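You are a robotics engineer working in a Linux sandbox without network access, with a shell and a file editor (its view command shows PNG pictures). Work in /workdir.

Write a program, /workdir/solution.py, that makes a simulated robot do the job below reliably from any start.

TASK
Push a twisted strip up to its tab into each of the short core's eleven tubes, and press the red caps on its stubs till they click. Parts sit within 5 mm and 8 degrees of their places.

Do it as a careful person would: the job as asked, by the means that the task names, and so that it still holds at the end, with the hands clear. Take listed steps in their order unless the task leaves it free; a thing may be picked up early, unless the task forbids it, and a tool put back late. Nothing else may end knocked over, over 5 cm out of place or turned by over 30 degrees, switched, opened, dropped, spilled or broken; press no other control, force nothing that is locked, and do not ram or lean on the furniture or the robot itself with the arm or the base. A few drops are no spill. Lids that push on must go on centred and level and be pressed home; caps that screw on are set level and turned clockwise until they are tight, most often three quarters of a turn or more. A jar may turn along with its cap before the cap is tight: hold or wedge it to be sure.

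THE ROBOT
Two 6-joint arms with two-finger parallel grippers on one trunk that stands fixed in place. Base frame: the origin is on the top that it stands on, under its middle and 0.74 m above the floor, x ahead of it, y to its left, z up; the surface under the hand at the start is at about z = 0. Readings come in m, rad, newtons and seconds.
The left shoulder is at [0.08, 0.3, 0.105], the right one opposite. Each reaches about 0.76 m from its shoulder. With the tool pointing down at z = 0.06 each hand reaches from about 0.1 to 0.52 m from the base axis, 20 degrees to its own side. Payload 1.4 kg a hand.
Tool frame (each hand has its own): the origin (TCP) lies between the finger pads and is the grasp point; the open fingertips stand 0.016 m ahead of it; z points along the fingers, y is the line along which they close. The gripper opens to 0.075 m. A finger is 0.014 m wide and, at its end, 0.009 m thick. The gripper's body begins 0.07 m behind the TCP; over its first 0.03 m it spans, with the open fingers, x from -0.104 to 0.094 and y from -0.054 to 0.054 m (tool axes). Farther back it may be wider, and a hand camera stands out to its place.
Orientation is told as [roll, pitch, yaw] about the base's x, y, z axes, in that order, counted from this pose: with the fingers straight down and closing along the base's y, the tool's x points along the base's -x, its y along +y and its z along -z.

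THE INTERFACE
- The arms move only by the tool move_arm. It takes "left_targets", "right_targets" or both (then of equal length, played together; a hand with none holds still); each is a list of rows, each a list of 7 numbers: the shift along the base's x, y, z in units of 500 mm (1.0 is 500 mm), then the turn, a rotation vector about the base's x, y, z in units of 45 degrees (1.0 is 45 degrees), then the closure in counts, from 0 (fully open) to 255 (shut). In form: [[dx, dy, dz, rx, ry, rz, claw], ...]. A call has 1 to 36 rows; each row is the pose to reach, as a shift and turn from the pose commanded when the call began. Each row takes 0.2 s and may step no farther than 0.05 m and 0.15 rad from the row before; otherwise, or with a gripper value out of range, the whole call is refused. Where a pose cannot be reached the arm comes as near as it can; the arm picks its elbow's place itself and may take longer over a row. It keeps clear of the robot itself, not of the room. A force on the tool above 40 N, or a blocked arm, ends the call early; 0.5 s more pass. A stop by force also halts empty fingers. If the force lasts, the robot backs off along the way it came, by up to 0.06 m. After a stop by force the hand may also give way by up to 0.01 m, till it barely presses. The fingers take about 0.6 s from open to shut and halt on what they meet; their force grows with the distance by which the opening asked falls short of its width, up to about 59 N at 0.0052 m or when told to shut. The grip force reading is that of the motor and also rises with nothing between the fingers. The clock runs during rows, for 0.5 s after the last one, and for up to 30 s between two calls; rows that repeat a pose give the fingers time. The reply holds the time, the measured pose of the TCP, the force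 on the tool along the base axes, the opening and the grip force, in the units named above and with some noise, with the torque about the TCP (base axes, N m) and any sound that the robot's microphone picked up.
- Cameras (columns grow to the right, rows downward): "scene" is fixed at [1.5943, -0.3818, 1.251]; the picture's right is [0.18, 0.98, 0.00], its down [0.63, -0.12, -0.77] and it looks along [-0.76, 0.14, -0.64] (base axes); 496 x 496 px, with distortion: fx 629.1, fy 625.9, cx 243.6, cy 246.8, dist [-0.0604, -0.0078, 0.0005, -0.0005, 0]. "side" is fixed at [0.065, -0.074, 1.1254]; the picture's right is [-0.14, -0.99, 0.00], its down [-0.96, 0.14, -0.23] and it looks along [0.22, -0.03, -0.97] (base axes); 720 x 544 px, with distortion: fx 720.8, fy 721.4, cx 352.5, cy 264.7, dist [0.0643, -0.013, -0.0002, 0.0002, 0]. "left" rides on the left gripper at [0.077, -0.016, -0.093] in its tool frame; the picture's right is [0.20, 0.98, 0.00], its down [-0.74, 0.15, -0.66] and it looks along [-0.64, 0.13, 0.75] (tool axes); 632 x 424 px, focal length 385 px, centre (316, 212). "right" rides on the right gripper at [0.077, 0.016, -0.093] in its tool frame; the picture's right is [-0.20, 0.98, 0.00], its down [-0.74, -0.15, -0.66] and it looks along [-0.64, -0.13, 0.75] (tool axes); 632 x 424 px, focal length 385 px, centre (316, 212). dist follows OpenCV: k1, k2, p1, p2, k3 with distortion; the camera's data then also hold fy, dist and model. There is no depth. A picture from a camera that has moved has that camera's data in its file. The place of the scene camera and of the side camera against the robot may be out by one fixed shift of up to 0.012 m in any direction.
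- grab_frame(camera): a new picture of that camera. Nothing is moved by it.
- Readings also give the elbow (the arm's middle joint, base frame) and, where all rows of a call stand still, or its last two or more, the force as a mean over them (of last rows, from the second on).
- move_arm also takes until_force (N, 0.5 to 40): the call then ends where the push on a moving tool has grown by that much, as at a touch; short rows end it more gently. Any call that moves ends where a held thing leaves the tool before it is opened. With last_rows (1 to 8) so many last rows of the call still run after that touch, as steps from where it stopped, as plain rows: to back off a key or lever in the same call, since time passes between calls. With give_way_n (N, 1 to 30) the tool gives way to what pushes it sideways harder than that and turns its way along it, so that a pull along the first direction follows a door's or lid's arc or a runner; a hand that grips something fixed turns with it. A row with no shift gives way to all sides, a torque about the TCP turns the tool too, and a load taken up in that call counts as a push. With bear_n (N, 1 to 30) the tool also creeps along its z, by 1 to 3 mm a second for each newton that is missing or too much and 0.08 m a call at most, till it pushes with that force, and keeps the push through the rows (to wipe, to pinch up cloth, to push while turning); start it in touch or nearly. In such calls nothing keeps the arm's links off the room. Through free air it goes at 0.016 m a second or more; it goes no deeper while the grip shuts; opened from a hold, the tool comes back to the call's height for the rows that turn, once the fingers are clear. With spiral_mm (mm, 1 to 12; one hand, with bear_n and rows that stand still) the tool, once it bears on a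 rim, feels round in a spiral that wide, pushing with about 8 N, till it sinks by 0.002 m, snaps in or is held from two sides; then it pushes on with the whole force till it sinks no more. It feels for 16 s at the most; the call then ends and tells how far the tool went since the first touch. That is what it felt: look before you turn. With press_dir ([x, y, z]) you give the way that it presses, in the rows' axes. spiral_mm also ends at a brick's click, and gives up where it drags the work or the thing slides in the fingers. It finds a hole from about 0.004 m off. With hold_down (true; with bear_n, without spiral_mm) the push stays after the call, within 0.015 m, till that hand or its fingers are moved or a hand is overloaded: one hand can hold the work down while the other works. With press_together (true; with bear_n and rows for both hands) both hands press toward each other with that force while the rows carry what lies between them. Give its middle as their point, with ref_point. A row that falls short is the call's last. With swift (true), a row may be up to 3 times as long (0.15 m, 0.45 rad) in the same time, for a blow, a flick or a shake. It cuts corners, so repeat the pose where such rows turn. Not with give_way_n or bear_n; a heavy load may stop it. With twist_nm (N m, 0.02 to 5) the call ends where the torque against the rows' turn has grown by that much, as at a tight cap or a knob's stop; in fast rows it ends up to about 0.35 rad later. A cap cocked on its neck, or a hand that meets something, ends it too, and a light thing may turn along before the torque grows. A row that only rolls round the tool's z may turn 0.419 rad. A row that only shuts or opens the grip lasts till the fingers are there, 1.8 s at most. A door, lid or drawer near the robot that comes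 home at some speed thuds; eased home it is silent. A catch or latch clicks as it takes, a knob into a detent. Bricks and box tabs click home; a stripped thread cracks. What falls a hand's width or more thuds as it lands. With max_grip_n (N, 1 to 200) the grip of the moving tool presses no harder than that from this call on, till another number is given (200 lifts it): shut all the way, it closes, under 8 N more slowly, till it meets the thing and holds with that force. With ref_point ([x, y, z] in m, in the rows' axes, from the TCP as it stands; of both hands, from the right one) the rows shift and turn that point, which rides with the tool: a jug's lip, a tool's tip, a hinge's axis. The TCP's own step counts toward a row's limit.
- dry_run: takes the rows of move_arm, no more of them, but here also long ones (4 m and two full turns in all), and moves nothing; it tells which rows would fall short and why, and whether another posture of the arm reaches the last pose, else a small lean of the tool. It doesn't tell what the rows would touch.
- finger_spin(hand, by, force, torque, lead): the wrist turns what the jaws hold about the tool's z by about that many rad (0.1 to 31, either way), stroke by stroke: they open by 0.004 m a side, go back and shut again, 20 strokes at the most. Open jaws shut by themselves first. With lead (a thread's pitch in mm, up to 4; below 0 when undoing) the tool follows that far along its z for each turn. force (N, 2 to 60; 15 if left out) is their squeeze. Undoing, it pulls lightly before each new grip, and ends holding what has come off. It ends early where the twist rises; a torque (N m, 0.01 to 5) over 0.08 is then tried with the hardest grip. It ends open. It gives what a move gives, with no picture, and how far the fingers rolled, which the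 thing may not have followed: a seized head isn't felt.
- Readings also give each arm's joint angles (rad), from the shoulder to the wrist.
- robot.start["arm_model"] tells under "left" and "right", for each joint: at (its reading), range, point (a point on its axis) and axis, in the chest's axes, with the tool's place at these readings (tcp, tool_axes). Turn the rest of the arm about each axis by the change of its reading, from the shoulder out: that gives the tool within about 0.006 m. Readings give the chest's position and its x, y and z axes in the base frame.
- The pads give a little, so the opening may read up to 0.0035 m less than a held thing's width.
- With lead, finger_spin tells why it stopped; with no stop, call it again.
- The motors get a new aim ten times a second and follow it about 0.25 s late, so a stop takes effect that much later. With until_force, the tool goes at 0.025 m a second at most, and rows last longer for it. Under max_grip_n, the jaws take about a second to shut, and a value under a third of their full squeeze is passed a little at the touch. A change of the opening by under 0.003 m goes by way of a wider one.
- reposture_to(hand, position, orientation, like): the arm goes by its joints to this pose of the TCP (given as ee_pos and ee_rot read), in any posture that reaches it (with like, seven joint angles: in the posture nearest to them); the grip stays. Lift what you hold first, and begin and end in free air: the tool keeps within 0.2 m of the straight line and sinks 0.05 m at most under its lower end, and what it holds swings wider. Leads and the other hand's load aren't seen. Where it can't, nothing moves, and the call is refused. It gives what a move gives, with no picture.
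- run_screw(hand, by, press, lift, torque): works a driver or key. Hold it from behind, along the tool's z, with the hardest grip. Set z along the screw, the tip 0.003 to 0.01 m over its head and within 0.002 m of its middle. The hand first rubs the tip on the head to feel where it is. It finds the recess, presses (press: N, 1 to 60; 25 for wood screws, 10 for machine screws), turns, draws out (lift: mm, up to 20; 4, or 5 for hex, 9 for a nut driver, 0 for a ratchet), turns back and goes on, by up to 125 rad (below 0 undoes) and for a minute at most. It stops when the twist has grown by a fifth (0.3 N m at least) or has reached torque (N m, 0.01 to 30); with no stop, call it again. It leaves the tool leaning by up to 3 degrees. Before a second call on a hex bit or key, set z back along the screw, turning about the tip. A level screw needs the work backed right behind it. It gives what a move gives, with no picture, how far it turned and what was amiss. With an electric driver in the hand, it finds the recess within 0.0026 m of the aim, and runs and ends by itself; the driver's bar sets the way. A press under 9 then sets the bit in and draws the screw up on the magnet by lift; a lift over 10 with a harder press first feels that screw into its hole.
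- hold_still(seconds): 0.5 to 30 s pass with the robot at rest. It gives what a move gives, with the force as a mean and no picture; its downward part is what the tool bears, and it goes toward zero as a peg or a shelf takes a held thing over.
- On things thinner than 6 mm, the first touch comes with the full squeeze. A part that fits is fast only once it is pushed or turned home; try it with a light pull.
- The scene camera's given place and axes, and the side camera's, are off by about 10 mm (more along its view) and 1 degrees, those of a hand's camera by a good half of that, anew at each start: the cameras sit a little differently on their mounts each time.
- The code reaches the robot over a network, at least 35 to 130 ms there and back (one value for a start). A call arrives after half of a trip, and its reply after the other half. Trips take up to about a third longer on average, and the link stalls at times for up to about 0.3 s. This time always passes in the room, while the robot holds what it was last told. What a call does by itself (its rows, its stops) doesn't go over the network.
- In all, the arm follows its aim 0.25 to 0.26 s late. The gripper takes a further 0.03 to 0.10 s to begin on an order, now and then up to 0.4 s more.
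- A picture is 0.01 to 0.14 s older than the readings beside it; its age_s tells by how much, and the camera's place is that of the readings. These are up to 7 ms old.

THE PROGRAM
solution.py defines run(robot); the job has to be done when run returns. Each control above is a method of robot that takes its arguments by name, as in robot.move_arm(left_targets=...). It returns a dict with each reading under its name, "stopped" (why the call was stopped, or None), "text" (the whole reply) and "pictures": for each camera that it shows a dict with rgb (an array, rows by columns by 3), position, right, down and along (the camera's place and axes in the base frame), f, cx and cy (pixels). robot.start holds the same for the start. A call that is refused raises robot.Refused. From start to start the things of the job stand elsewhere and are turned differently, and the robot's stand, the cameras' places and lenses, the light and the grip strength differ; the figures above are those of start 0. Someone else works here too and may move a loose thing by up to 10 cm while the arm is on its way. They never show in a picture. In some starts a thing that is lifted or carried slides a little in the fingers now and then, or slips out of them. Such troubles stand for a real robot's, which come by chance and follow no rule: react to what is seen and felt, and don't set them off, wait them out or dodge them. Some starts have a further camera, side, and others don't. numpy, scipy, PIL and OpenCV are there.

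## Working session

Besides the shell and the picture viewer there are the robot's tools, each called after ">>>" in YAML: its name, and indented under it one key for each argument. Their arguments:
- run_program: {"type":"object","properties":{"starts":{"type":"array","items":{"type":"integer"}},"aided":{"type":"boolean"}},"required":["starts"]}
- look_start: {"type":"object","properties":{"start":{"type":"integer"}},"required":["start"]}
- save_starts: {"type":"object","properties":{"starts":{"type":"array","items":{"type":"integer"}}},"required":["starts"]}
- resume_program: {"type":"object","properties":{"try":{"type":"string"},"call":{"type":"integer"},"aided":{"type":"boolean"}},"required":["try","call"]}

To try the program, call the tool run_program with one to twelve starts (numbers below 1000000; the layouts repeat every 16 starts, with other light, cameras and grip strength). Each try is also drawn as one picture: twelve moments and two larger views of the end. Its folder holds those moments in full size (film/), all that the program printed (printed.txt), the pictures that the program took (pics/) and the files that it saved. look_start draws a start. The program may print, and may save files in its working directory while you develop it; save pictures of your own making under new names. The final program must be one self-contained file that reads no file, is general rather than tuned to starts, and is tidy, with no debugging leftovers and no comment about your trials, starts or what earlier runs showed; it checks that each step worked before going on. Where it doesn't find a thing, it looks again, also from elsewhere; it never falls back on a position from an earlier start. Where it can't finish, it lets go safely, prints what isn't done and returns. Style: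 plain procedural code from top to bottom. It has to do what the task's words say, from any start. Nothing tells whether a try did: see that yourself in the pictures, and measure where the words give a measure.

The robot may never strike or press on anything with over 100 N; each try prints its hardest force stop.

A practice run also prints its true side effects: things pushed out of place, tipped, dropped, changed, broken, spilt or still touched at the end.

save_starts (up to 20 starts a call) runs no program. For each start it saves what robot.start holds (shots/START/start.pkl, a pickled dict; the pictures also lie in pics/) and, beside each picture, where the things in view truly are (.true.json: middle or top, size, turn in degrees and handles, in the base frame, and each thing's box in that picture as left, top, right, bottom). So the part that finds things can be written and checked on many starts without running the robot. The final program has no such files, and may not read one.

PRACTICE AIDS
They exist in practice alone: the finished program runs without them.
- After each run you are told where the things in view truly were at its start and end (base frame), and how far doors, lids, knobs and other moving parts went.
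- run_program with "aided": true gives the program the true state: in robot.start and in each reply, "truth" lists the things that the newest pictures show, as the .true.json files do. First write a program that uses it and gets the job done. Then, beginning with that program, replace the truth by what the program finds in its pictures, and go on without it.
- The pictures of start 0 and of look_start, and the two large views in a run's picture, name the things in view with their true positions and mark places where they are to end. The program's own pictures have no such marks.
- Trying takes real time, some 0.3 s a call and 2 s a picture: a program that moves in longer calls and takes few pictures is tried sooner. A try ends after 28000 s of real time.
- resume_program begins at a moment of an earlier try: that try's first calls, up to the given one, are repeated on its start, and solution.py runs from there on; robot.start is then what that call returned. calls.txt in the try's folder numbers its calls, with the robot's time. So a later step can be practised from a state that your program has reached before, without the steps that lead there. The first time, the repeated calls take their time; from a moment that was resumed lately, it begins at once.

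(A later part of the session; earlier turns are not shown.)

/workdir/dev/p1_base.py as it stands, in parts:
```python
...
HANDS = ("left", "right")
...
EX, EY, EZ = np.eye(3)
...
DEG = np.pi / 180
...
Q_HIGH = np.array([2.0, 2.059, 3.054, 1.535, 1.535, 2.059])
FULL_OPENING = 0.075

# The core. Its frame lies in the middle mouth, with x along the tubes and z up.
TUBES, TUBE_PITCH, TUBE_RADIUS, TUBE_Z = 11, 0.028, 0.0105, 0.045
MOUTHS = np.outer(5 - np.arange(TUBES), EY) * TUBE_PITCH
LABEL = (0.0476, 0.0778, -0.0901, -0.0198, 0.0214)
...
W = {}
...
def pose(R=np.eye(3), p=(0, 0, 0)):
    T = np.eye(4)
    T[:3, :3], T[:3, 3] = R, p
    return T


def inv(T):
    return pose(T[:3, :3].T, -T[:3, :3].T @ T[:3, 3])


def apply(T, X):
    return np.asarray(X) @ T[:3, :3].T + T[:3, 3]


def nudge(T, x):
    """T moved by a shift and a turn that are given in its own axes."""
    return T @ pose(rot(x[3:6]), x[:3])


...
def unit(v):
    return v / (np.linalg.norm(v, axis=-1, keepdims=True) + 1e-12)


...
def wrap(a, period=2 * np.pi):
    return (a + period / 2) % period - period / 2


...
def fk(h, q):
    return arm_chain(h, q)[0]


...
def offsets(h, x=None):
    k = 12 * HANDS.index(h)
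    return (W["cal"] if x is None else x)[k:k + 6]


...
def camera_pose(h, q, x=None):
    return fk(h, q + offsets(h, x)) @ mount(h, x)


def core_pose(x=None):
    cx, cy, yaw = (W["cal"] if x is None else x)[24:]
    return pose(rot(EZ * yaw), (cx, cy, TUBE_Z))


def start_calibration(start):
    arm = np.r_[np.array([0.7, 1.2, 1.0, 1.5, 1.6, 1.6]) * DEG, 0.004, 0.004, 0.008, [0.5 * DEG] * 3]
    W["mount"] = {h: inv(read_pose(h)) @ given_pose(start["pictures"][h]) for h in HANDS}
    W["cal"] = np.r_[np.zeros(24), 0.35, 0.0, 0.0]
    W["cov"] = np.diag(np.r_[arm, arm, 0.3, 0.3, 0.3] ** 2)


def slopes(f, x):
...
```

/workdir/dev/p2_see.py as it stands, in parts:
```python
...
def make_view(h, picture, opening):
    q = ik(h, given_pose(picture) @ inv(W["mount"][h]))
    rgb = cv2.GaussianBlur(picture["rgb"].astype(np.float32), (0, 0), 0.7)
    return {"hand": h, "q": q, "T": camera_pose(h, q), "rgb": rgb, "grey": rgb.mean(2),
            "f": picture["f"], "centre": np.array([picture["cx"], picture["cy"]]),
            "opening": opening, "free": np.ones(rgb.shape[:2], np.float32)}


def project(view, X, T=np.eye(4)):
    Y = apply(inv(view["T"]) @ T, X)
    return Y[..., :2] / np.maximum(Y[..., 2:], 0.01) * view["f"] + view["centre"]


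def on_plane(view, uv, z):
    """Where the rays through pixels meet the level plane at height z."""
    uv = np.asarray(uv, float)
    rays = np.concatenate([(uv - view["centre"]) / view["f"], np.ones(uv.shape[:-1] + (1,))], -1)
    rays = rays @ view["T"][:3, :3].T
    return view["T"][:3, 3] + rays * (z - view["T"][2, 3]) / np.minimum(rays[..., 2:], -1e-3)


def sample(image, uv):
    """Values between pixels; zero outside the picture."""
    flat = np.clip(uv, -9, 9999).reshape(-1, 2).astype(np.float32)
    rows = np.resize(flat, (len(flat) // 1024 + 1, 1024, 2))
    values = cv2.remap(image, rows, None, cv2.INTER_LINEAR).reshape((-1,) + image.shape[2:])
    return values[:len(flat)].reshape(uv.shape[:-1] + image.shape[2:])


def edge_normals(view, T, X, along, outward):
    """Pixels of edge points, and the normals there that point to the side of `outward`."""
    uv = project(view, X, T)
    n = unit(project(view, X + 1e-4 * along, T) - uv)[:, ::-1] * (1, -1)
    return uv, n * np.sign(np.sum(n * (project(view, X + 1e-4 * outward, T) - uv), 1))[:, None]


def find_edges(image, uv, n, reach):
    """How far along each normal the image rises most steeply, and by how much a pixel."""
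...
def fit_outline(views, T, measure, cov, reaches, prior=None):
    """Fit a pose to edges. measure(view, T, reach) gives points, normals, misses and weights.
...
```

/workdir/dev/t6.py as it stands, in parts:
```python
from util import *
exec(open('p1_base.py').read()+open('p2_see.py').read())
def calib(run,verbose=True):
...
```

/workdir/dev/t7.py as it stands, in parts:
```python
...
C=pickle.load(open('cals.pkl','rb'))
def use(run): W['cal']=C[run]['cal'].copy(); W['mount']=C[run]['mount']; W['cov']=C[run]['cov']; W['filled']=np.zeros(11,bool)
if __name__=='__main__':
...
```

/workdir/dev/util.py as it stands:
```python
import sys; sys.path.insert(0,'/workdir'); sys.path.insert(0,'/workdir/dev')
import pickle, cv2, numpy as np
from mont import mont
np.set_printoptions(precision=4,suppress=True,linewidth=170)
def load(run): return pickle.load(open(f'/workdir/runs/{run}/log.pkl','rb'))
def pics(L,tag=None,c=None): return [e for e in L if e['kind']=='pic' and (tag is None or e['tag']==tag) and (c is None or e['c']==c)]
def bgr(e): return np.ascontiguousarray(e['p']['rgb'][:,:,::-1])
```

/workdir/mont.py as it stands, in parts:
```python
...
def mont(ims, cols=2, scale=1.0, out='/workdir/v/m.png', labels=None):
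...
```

```bash
cd /workdir/dev; cat > p3_strip.py <<'EOF'


# ---------------------------------------------------------------- strips
# A strip's frame lies in its middle, with x toward the tip and z across the tab.

TIP, TAB_END, SHOULDER, TWIST_START, HALF_TURN = 0.071, -0.071, -0.049, -0.044, 0.040
HALF_WIDTH, HALF_TAB, HALF_THICK = 0.009, 0.012, 0.0006
TAPER_START, HALF_TIP = 0.061, 0.005
LEFT_HANDED = 1.0


def twist(x):
    return LEFT_HANDED * np.pi * np.maximum(x - TWIST_START, 0) / HALF_TURN


def half_width(x):
    return np.where(x < SHOULDER, HALF_TAB, np.interp(x, (TAPER_START, TIP), (HALF_WIDTH, HALF_TIP)))


def strip_point(x, across):
    """The point at x along a strip and at -1 to 1 across it."""
    r = across * half_width(x)
    return np.stack([x + 0 * r, r * np.sin(twist(x)), r * np.cos(twist(x))], -1)


def strip_edges():
    """Points on a strip's rim: place, direction, the way out of the sheet, the sheet's normal."""
    xs = np.r_[np.arange(-0.069, -0.050, 0.002), np.arange(-0.047, 0.0705, 0.002)]
    X, along, out = [], [], []
    for side in (1, -1):
        X.append(strip_point(xs, side))
        along.append(unit(strip_point(xs + 1e-4, side) - X[-1]))
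        out.append(unit(X[-1] * (0, 1, 1)))
    for x, across, way in ((TAB_END, np.linspace(-0.85, 0.85, 11), -EX),
                           (SHOULDER - 1e-6, np.array([-0.88, 0.88]), EX),
                           (TIP, np.array([-0.5, 0, 0.5]), EX)):
        X.append(strip_point(np.full(len(across), x), across))
        along.append(0 * X[-1] + unit(strip_point(np.array(x), 1) * (0, 1, 1)))
        out.append(0 * X[-1] + way)
    X, along, out = np.vstack(X), np.vstack(along), np.vstack(out)
    return X, along, out, unit(np.cross(along, out))


STRIP_EDGES = strip_edges()
STATIONS = np.r_[TAB_END, SHOULDER - 1e-6, SHOULDER, np.linspace(TWIST_START, TIP, 39)]
STRIP_RIMS = np.stack([strip_point(STATIONS, s) for s in (1, 0, -1)], 1)


def draw_strip(view, T, canvas, value=1):
    uv = np.round(np.clip(project(view, STRIP_RIMS, T), -999, 1999) * 8).astype(np.int32)
    for k in range(len(uv) - 1):
        for j in (0, 1):
            cv2.fillPoly(canvas, [uv[[k, k, k + 1, k + 1], [j, j + 1, j + 1, j]]], value, shift=3)
    return canvas


def add_colours(view):
    """Balance the colours on the green mat, and tell for each pixel how much bare metal it shows."""
    rgb = view["rgb"] + 1
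    tint = np.log(rgb[..., ::2] / rgb[..., 1:2])
    green = (tint[..., 0] < -0.17) & (tint.sum(2) < -0.3) & (rgb[..., 1] > 35) & (view["free"] > 0)
    tints = W["tints"][view["hand"]]
    if green.sum() > 5000:
        tints.append(np.median(tint[green], 0))
    white = np.exp(np.median(tints, 0) + (0.33, 0.075)) if tints else (1, 1)
    r, g, b = rgb[..., 0] / np.float32(white[0]), rgb[..., 1], rgb[..., 2] / np.float32(white[1])
    metal = np.minimum.reduce([(r - 0.72 * g) / 0.28, (b - 0.78 * g) / 0.22, (g - 0.6 * r) / 0.4, g])
    view["metal"] = np.maximum(metal, 0)
    view["pure"] = view["metal"] / g
    view["red"] = np.clip((r - 1.4 * np.maximum(g, b)) / (r + 10), 0, 1)
    view["mat"] = ((r < 0.85 * g) & (b > 0.8 * g)).astype(np.float32)


def measure_strip(view, T, reach):
    X, along, out, normal = STRIP_EDGES
    eye = unit(apply(inv(T), view["T"][:3, 3]) - X)
    X = np.vstack([X + HALF_THICK * normal, X - HALF_THICK * normal])
    along, out, eye = np.tile(along, (2, 1)), np.tile(out, (2, 1)), np.tile(eye, (2, 1))
    normal = np.vstack([normal, -normal])
    rim_seen, face_seen = np.sum(out * eye, 1), np.sum(normal * eye, 1)
    uv, n = edge_normals(view, T, X, along, out + normal)
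    covered = sample(draw_strip(view, T, np.zeros(view["grey"].shape, np.uint8)), uv + 1.8 * n) > 0
    outline = (rim_seen > 0) != (face_seen > 0)
    use = (outline & ~covered | (rim_seen > 0.8)) & (sample(view["free"], uv) > 0.99)
    miss, strength = find_edges(-view["metal"], uv[use], n[use], reach)
    return X[use], n[use], miss, np.clip((strength - 3) / 12, 0, 1)


def strip_support(view, T):
    """Millimetres of this strip's outline that the picture bears out, and that it could show."""
    X, _, miss, weight = measure_strip(view, T, 1.5)
    return 2 * np.sum(weight * np.exp(-(miss / 0.9) ** 2)), 2 * len(X)


def strip_guesses(view, skip):
    """Likely poses, from blobs of metal that line up like a strip's lobes."""
    pure = np.where(view["free"] > 0, np.where(skip, 0, np.clip(2.5 * view["pure"] - 1, -1, 1)), 0)
    pure = pure.astype(np.float32)
    lobe = 0.007 * view["f"] / view["T"][2, 3]
    bright = np.clip(view["metal"] / (np.median(view["grey"]) + 10), 0, 1) * (pure > 0)
    blobs = cv2.GaussianBlur(bright, (0, 0), 0.45 * lobe) - cv2.GaussianBlur(bright, (0, 0), 1.6 * lobe)
    peaks = (blobs == cv2.dilate(blobs, np.ones((int(2 * lobe) | 1,) * 2))) & (blobs > 0.12)
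    rows, cols = np.nonzero(peaks)
    order = np.argsort(-blobs[rows, cols])[:40]
    yaw, roll = (g.ravel() for g in np.meshgrid(np.arange(72) * 5 * DEG, np.arange(6) * 30 * DEG))
    xs = np.arange(-0.068, 0.069, 0.004)
    guesses = []
    for uv in np.c_[cols, rows][order]:
        best = []
        for z in (0.009, 0.028):
            spot = on_plane(view, uv, z)
            if not on_mat(spot):
                continue
            axis = np.c_[np.cos(yaw), np.sin(yaw), 0 * yaw]
            side = unit(np.cross(view["T"][:3, 3] - spot, axis))
            tab = np.cos(roll)[:, None] * np.cross(axis, side) + np.sin(roll)[:, None] * side
            R = np.stack([axis, np.cross(tab, axis), tab], 2)
            lobe_x = wrap(TWIST_START + HALF_TURN * (0.5 - LEFT_HANDED * roll / np.pi) - 0.01, HALF_TURN) + 0.01
            middle = spot - lobe_x[:, None] * axis
            spine = middle[:, None] + xs[:, None] * axis[:, None]
            rim = np.einsum("hij,xj->hxi", R, strip_point(xs, 1))
            wide = abs(np.einsum("hxi,hi->hx", rim, side))[..., None]
            margin = (wide + 0.0035) * side[:, None]
            inside = sum(sample(pure, project(view, spine + s * rim)) for s in (-0.5, 0.5))
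            outside = sum(sample(pure, project(view, spine + s * margin)) for s in (-1, 1))
            score = np.sum((inside + 0.6) * (0.15 + wide[..., 0] / 0.009) - 0.5 * (outside + 2), 1) / len(xs)
            best += [(score[k], pose(R[k], middle[k])) for k in np.argsort(-score)[:1]]
        if best and max(b[0] for b in best) > 0.05:
            guesses.append(max(best, key=lambda b: b[0]))
    return [g[1] for g in sorted(guesses, key=lambda g: -g[0])]


def spread(T, along, across, up, roll, tilt, yaw):
    """A strip's covariance from spreads (m, degrees) that are told as for a strip lying level."""
    side = unit(np.cross(EZ, T[:3, 0]))
    R = np.kron(np.eye(2), T[:3, :3].T @ np.c_[T[:3, 0], side, np.cross(T[:3, 0], side)])
    return R @ np.diag(np.array([along, across, up, roll * DEG, tilt * DEG, yaw * DEG]) ** 2) @ R.T


def look_alikes(T):
    """Poses that put the lobes in the same places: slid along the screw, and end for end."""
    flipped = nudge(T, (0, 0, 0, 0, 0, np.pi))
    flipped = nudge(flipped, (0, 0, 0, -2 * twist(0.0), 0, 0))
    return [nudge(S, (d, 0, 0, -LEFT_HANDED * np.pi * d / HALF_TURN, 0, 0))
            for S, shifts in ((T, (-0.04, -0.02, -0.01, 0.01, 0.02, 0.04)), (flipped, np.arange(-0.02, 0.061, 0.01)))
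            for d in shifts]


def fit_strip(views, T, rough=True):
    """The best pose near T, whichever end is the tab; with its support and information."""
    def fitted(S, reaches):
        S, info, _ = fit_outline(views, S, measure_strip, spread(S, 0.004, 0.004, 0.006, 20, 5, 5), reaches)
        return sum(strip_support(v, S)[0] for v in views), S, info

    best = fitted(T, (7, 5, 4, 3, 2, 1.5) if rough else (4, 3, 2, 1.5))
    for _ in range(2):
        rivals = sorted(look_alikes(best[1]), key=lambda S: -sum(strip_support(v, S)[0] for v in views))
        rival = max((fitted(S, (4, 3, 2, 1.5)) for S in rivals[:3]), key=lambda r: r[0])
        if rival[0] <= best[0] + 2:
            break
        best = rival
    return best


def on_mat(p):
    x, y, _ = apply(inv(core_pose()), p)
    return -0.34 < x < 0.22 and abs(y) < 0.61 and not (-0.002 < x < 0.2 and abs(y) < 0.175)
EOF
python3 - <<'EOF'
s=open('p2_see.py').read()
s=s.replace('''    return {"hand": h, "q": q, "T": camera_pose(h, q), "rgb": rgb, "grey": rgb.mean(2),
            "f": picture["f"], "centre": np.array([picture["cx"], picture["cy"]]),
            "opening": opening, "free": np.ones(rgb.shape[:2], np.float32)}
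''','''    view = {"hand": h, "q": q, "T": camera_pose(h, q), "rgb": rgb, "grey": rgb.mean(2),
            "f": picture["f"], "centre": np.array([picture["cx"], picture["cy"]])}
    hidden = np.ones(rgb.shape[:2], np.uint8)
    hidden[1:-1, 1:-1] = 0
    for part in hand_parts(opening):
        cover(view, hidden, apply(fk(h, q + offsets(h)), part))
    view["free"] = 1 - cv2.dilate(hidden, np.ones((7, 7))).astype(np.float32)
    add_colours(view)
    return view


def hand_parts(opening):
    """The fingers and their rail as convex pieces, each given by its corners in the tool frame."""
    parts = [np.array(list(itertools.product((-0.098, 0.010), (-0.053, 0.053), (-0.068, -0.096))))]
    for side in (1, -1):
        for pair in zip(FINGER, FINGER[1:]):
            parts.append(np.array([(x, side * (opening / 2 + y), z) for z, back, thick in pair
                                   for x in (back, 0.008) for y in (0, thick)]))
    return parts


def cover(view, mask, corners):
    """Paint a convex body into a mask."""
    if apply(inv(view["T"]), corners)[:, 2].min() > 0.005:
        cv2.fillConvexPoly(mask, cv2.convexHull(np.round(project(view, corners)).astype(np.int32)), 1)
''')
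open('p2_see.py','w').write(s)
s=open('p1_base.py').read()
s=s.replace('''FULL_OPENING = 0.075
''','''FULL_OPENING = 0.075
# A finger's cross-sections in the tool frame: z, the x of its sloping back, its thickness.
FINGER = np.array([(0.012, -0.006, 0.0025), (-0.014, -0.027, 0.007), (-0.033, -0.043, 0.0145),
                   (-0.048, -0.062, 0.021), (-0.058, -0.097, 0.027), (-0.070, -0.097, 0.029)])
''').replace('''    W["cov"] = np.diag(np.r_[arm, arm, 0.3, 0.3, 0.3] ** 2)
''','''    W["cov"] = np.diag(np.r_[arm, arm, 0.3, 0.3, 0.3] ** 2)
    W["tints"] = {h: [] for h in HANDS}
''')
open('p1_base.py','w').write(s)
s=open('t6.py').read().replace("open('p2_see.py').read())","open('p2_see.py').read()+open('p3_strip.py').read())"); open('t6.py','w').write(s)
s=open('t7.py').read().replace("W['filled']=np.zeros(11,bool)","W['filled']=np.zeros(11,bool); W['tints']={h:[] for h in HANDS}"); open('t7.py','w').write(s)
EOF
cat > t10.py <<'EOF'
from t7 import *
import time
def overlay(v,Ts,img=None,s=2):
    im=cv2.resize(np.clip(v['rgb'][:,:,::-1] if img is None else np.dstack([img]*3),0,255).astype(np.uint8),None,fx=s,fy=s,interpolation=cv2.INTER_CUBIC)
    for T in Ts:
        X,n,miss,w=measure_strip(v,T,1.5)
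        for u,m,k in zip((project(v,X,T)+0.5)*s-0.5,miss,w): cv2.circle(im,tuple(np.round(u*8).astype(int)),7,(0,0,255) if k<0.3 or abs(m)>1 else (0,255,255),-1,cv2.LINE_AA,3)
    return im
if __name__=='__main__':
    ims=[]
    for run,i in [('004_start1',1),('004_start5',3)]:
        use(run); e=pics(load(run),'top')[i]; v=make_view(e['c'],e['p'],0.075); t=time.time()
        G=strip_guesses(v,np.zeros(v['grey'].shape,bool)); print(len(G),time.time()-t); R=[fit_strip([v],g) for g in G]; print(time.time()-t,[round(r[0]) for r in R])
        ims+=[overlay(v,[],v['metal']*v['free']+60*(1-v['free']),1),overlay(v,[r[1] for r in R],s=1)]
    mont(ims,2,1.2)
EOF
python3 t10.py
```

```text
31 0.7731866836547852
6.6754724979400635 [199, 208, 264, 195, 263, 256, 209, 198, 198, 35, 251, 137, 194, 263, 140, 42, 17, 30, 45, 46, 41, 61, 63, 36, 265, 23, 39, 99, 28, 9, 113]
18 0.5888121128082275
3.720410108566284 [221, 230, 138, 144, 231, 222, 57, 230, 225, 51, 230, 142, 233, 78, 46, 43, 106, 50]
```

View /workdir/v/m.png

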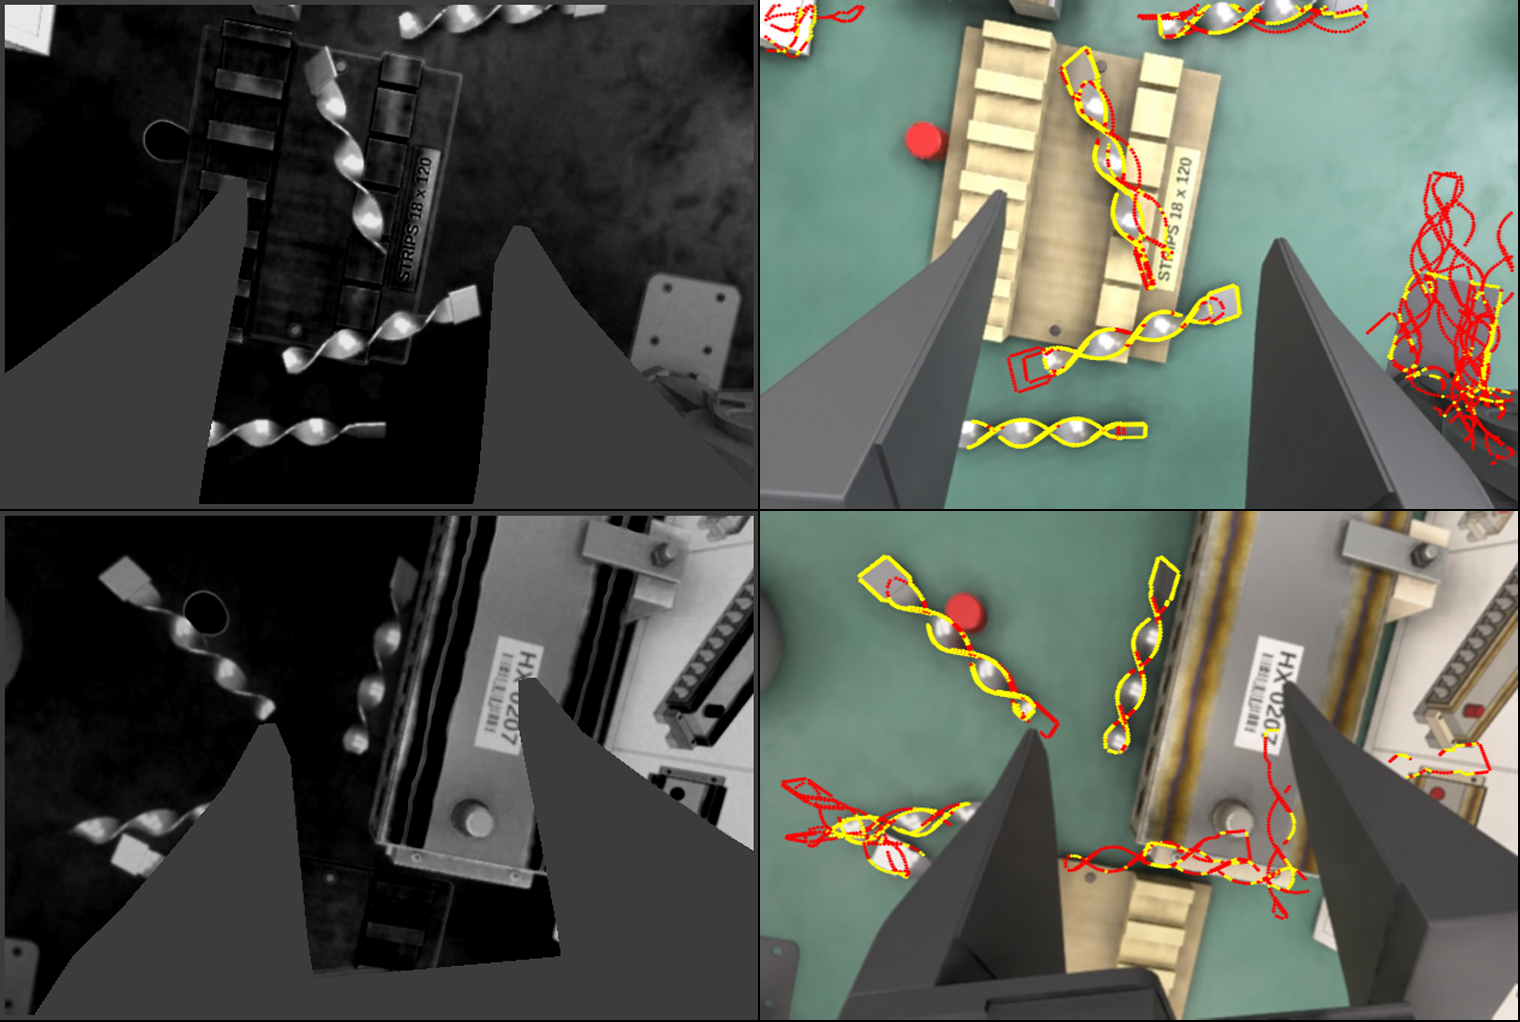

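```bash
cd /workdir; ls; ls dev runs; wc -l dev/*.py; cat dev/p1_base.py
```

```text
dev
mont.py
pics
runs
shots
solution.py
start0
v
dev:
ba0.pkl
ba0.py
cals.pkl
core0.py
corefit.pkl
kfit.py
kin0.py
m1.py
m2.py
p1_base.py
p2_see.py
p3_strip.py
t1.py
t10.py
t2.py
t3.py
t4.py
t5.py
t6.py
t7.py
t8.py
t9.py
util.py

runs:
002_start0
003_start0
003_start4
003_start9
004_start0
004_start1
004_start12
004_start5
   43 dev/ba0.py
   81 dev/core0.py
   29 dev/kfit.py
   90 dev/kin0.py
   24 dev/m1.py
   32 dev/m2.py
  186 dev/p1_base.py
  214 dev/p2_see.py
  167 dev/p3_strip.py
    7 dev/t1.py
   15 dev/t10.py
   14 dev/t2.py
   18 dev/t3.py
    6 dev/t4.py
   13 dev/t5.py
   23 dev/t6.py
   20 dev/t7.py
   24 dev/t8.py
   15 dev/t9.py
    7 dev/util.py
 1028 total
"""Push eleven twisted strips into the short core's tubes, then press the red caps onto its stubs.

The hand cameras calibrate both arms on the core and map the loose parts. One hand holds a strip
by its tab while the other hand's camera guides it into the tube.
"""
import itertools

import cv2
import numpy as np
from scipy.ndimage import map_coordinates
from scipy.spatial import cKDTree
from scipy.spatial.transform import Rotation

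HANDS = ("left", "right")
SIDE = {"left": 1.0, "right": -1.0}
OTHER = {"left": "right", "right": "left"}
EX, EY, EZ = np.eye(3)
DOWN = np.diag([-1.0, 1.0, -1.0])
DEG = np.pi / 180

# The arm: link lengths, the forearm's bend, the tool's offset from the roll axis, joint ranges.
UPPER, FORE, BEND, WRIST, TOOL, CRANK = 0.264, 0.2522, 0.2402, 0.074, 0.166, 0.0443
Q_LOW = np.array([-2.0, -1.535, 0.035, -1.535, -1.535, -2.059])
Q_HIGH = np.array([2.0, 2.059, 3.054, 1.535, 1.535, 2.059])
FULL_OPENING = 0.075
# A finger's cross-sections in the tool frame: z, the x of its sloping back, its thickness.
FINGER = np.array([(0.012, -0.006, 0.0025), (-0.014, -0.027, 0.007), (-0.033, -0.043, 0.0145),
                   (-0.048, -0.062, 0.021), (-0.058, -0.097, 0.027), (-0.070, -0.097, 0.029)])

# The core. Its frame lies in the middle mouth, with x along the tubes and z up.
TUBES, TUBE_PITCH, TUBE_RADIUS, TUBE_Z = 11, 0.028, 0.0105, 0.045
MOUTHS = np.outer(5 - np.arange(TUBES), EY) * TUBE_PITCH
LABEL = (0.0476, 0.0778, -0.0901, -0.0198, 0.0214)

# All that the program knows: readings, commands, calibration and the map of the parts.
W = {}


# ---------------------------------------------------------------- geometry

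def rot(v):
    return cv2.Rodrigues(np.asarray(v, float))[0]


def rotvec(R):
    return Rotation.from_matrix(R).as_rotvec()


def pose(R=np.eye(3), p=(0, 0, 0)):
    T = np.eye(4)
    T[:3, :3], T[:3, 3] = R, p
    return T


def inv(T):
    return pose(T[:3, :3].T, -T[:3, :3].T @ T[:3, 3])


def apply(T, X):
    return np.asarray(X) @ T[:3, :3].T + T[:3, 3]


def nudge(T, x):
    """T moved by a shift and a turn that are given in its own axes."""
    return T @ pose(rot(x[3:6]), x[:3])


def gap(A, B):
    """The shift and turn, in A's axes, that lead from A to B."""
    D = inv(A) @ B
    return np.r_[D[:3, 3], rotvec(D[:3, :3])]


def shifted(T, d):
    return pose(T[:3, :3], T[:3, 3] + d)


def unit(v):
    return v / (np.linalg.norm(v, axis=-1, keepdims=True) + 1e-12)


def heading(T):
    return np.arctan2(T[1, 0], T[0, 0])


def wrap(a, period=2 * np.pi):
    return (a + period / 2) % period - period / 2


# ---------------------------------------------------------------- kinematics

def arm_chain(h, q):
    """The tool's pose, and the shoulder, elbow, pitch joint and wrist centre."""
    pitch = q[1] + q[2] + q[3]
    angles = np.array([q[1], q[1] + q[2] - BEND, pitch])
    lengths = np.array([UPPER, FORE, WRIST])
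    out = 0.02 + np.r_[0, np.cumsum(lengths * np.sin(angles))]
    up = 0.105 + np.r_[0, np.cumsum(lengths * np.cos(angles))]
    joints = np.c_[0.06 + out * np.cos(q[0]), 0.3 * SIDE[h] + out * np.sin(q[0]), up]
    R = rot(EZ * q[0]) @ rot(EY * pitch) @ rot(EX * q[4]) @ rot(EZ * q[5])
    return pose(R, joints[3] + R @ (CRANK, 0, TOOL)), joints


def fk(h, q):
    return arm_chain(h, q)[0]


def ik(h, T):
    """Joint angles for a tool pose, whatever their ranges; None where it is too far."""
    R = T[:3, :3]
    w = T[:3, 3] - R @ (CRANK, 0, TOOL) - (0.06, 0.3 * SIDE[h], 0.105)
    turn = np.arctan2(w[1], w[0])
    M = rot(-EZ * turn) @ R
    pitch = np.arctan2(M[0, 2], M[2, 2]) % (2 * np.pi)
    out = np.hypot(w[0], w[1]) - 0.02 - WRIST * np.sin(pitch)
    up = w[2] - WRIST * np.cos(pitch)
    c = (out ** 2 + up ** 2 - UPPER ** 2 - FORE ** 2) / (2 * UPPER * FORE)
    if abs(c) >= 1:
        return None
    elbow = np.arccos(c)
    lean = np.arctan2(out, up) - np.arctan2(FORE * np.sin(elbow), UPPER + FORE * np.cos(elbow))
    return np.array([turn, lean, elbow + BEND, pitch - lean - elbow - BEND,
                     -np.arcsin(np.clip(M[1, 2], -1, 1)), np.arctan2(M[1, 0], M[1, 1])])


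def read_pose(h):
    r = W["reply"]
    return pose(Rotation.from_euler("xyz", r[h + "_ee_rot"]).as_matrix() @ DOWN, r[h + "_ee_pos"])


def given_pose(picture):
    u, _, vt = np.linalg.svd(np.c_[picture["right"], picture["down"], picture["along"]])
    return pose(u @ vt, picture["position"])


# ---------------------------------------------------------------- calibration
# Unknowns: for each arm six joint offsets and six errors of its camera's mount; the core's x, y, yaw.

def offsets(h, x=None):
    k = 12 * HANDS.index(h)
    return (W["cal"] if x is None else x)[k:k + 6]


def mount(h, x=None):
    k = 12 * HANDS.index(h) + 6
    return nudge(W["mount"][h], (W["cal"] if x is None else x)[k:k + 6])


def camera_pose(h, q, x=None):
    return fk(h, q + offsets(h, x)) @ mount(h, x)


def core_pose(x=None):
    cx, cy, yaw = (W["cal"] if x is None else x)[24:]
    return pose(rot(EZ * yaw), (cx, cy, TUBE_Z))


def start_calibration(start):
    arm = np.r_[np.array([0.7, 1.2, 1.0, 1.5, 1.6, 1.6]) * DEG, 0.004, 0.004, 0.008, [0.5 * DEG] * 3]
    W["mount"] = {h: inv(read_pose(h)) @ given_pose(start["pictures"][h]) for h in HANDS}
    W["cal"] = np.r_[np.zeros(24), 0.35, 0.0, 0.0]
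    W["cov"] = np.diag(np.r_[arm, arm, 0.3, 0.3, 0.3] ** 2)
    W["tints"] = {h: [] for h in HANDS}


def slopes(f, x):
    return np.array([(f(x + 1e-6 * e) - f(x - 1e-6 * e)) / 2e-6 for e in np.eye(len(x))]).T


def learn(residual, noise):
    """An iterated Kalman update of the calibration from a residual that should be zero."""
    x = W["cal"]
    for _ in range(3):
        J = slopes(residual, x)
        gain = W["cov"] @ J.T @ np.linalg.inv(J @ W["cov"] @ J.T + noise)
        x = W["cal"] - gain @ (residual(x) + J @ (W["cal"] - x))
    keep = np.eye(len(x)) - gain @ J
    W["cal"], W["cov"] = x, keep @ W["cov"] @ keep.T + gain @ noise @ gain.T


def joint_play(view, T):
    """The covariance that the joints' play gives to a pose T measured in this view."""
    h, q = view["hand"], view["q"]
    seen = inv(camera_pose(h, q)) @ T
    J = slopes(lambda d: gap(T, camera_pose(h, q + d) @ seen), np.zeros(6))
    return J @ np.diag((np.array([0.2, 0.1, 0.1, 0.15, 0.2, 0.2]) * DEG) ** 2) @ J.T
```

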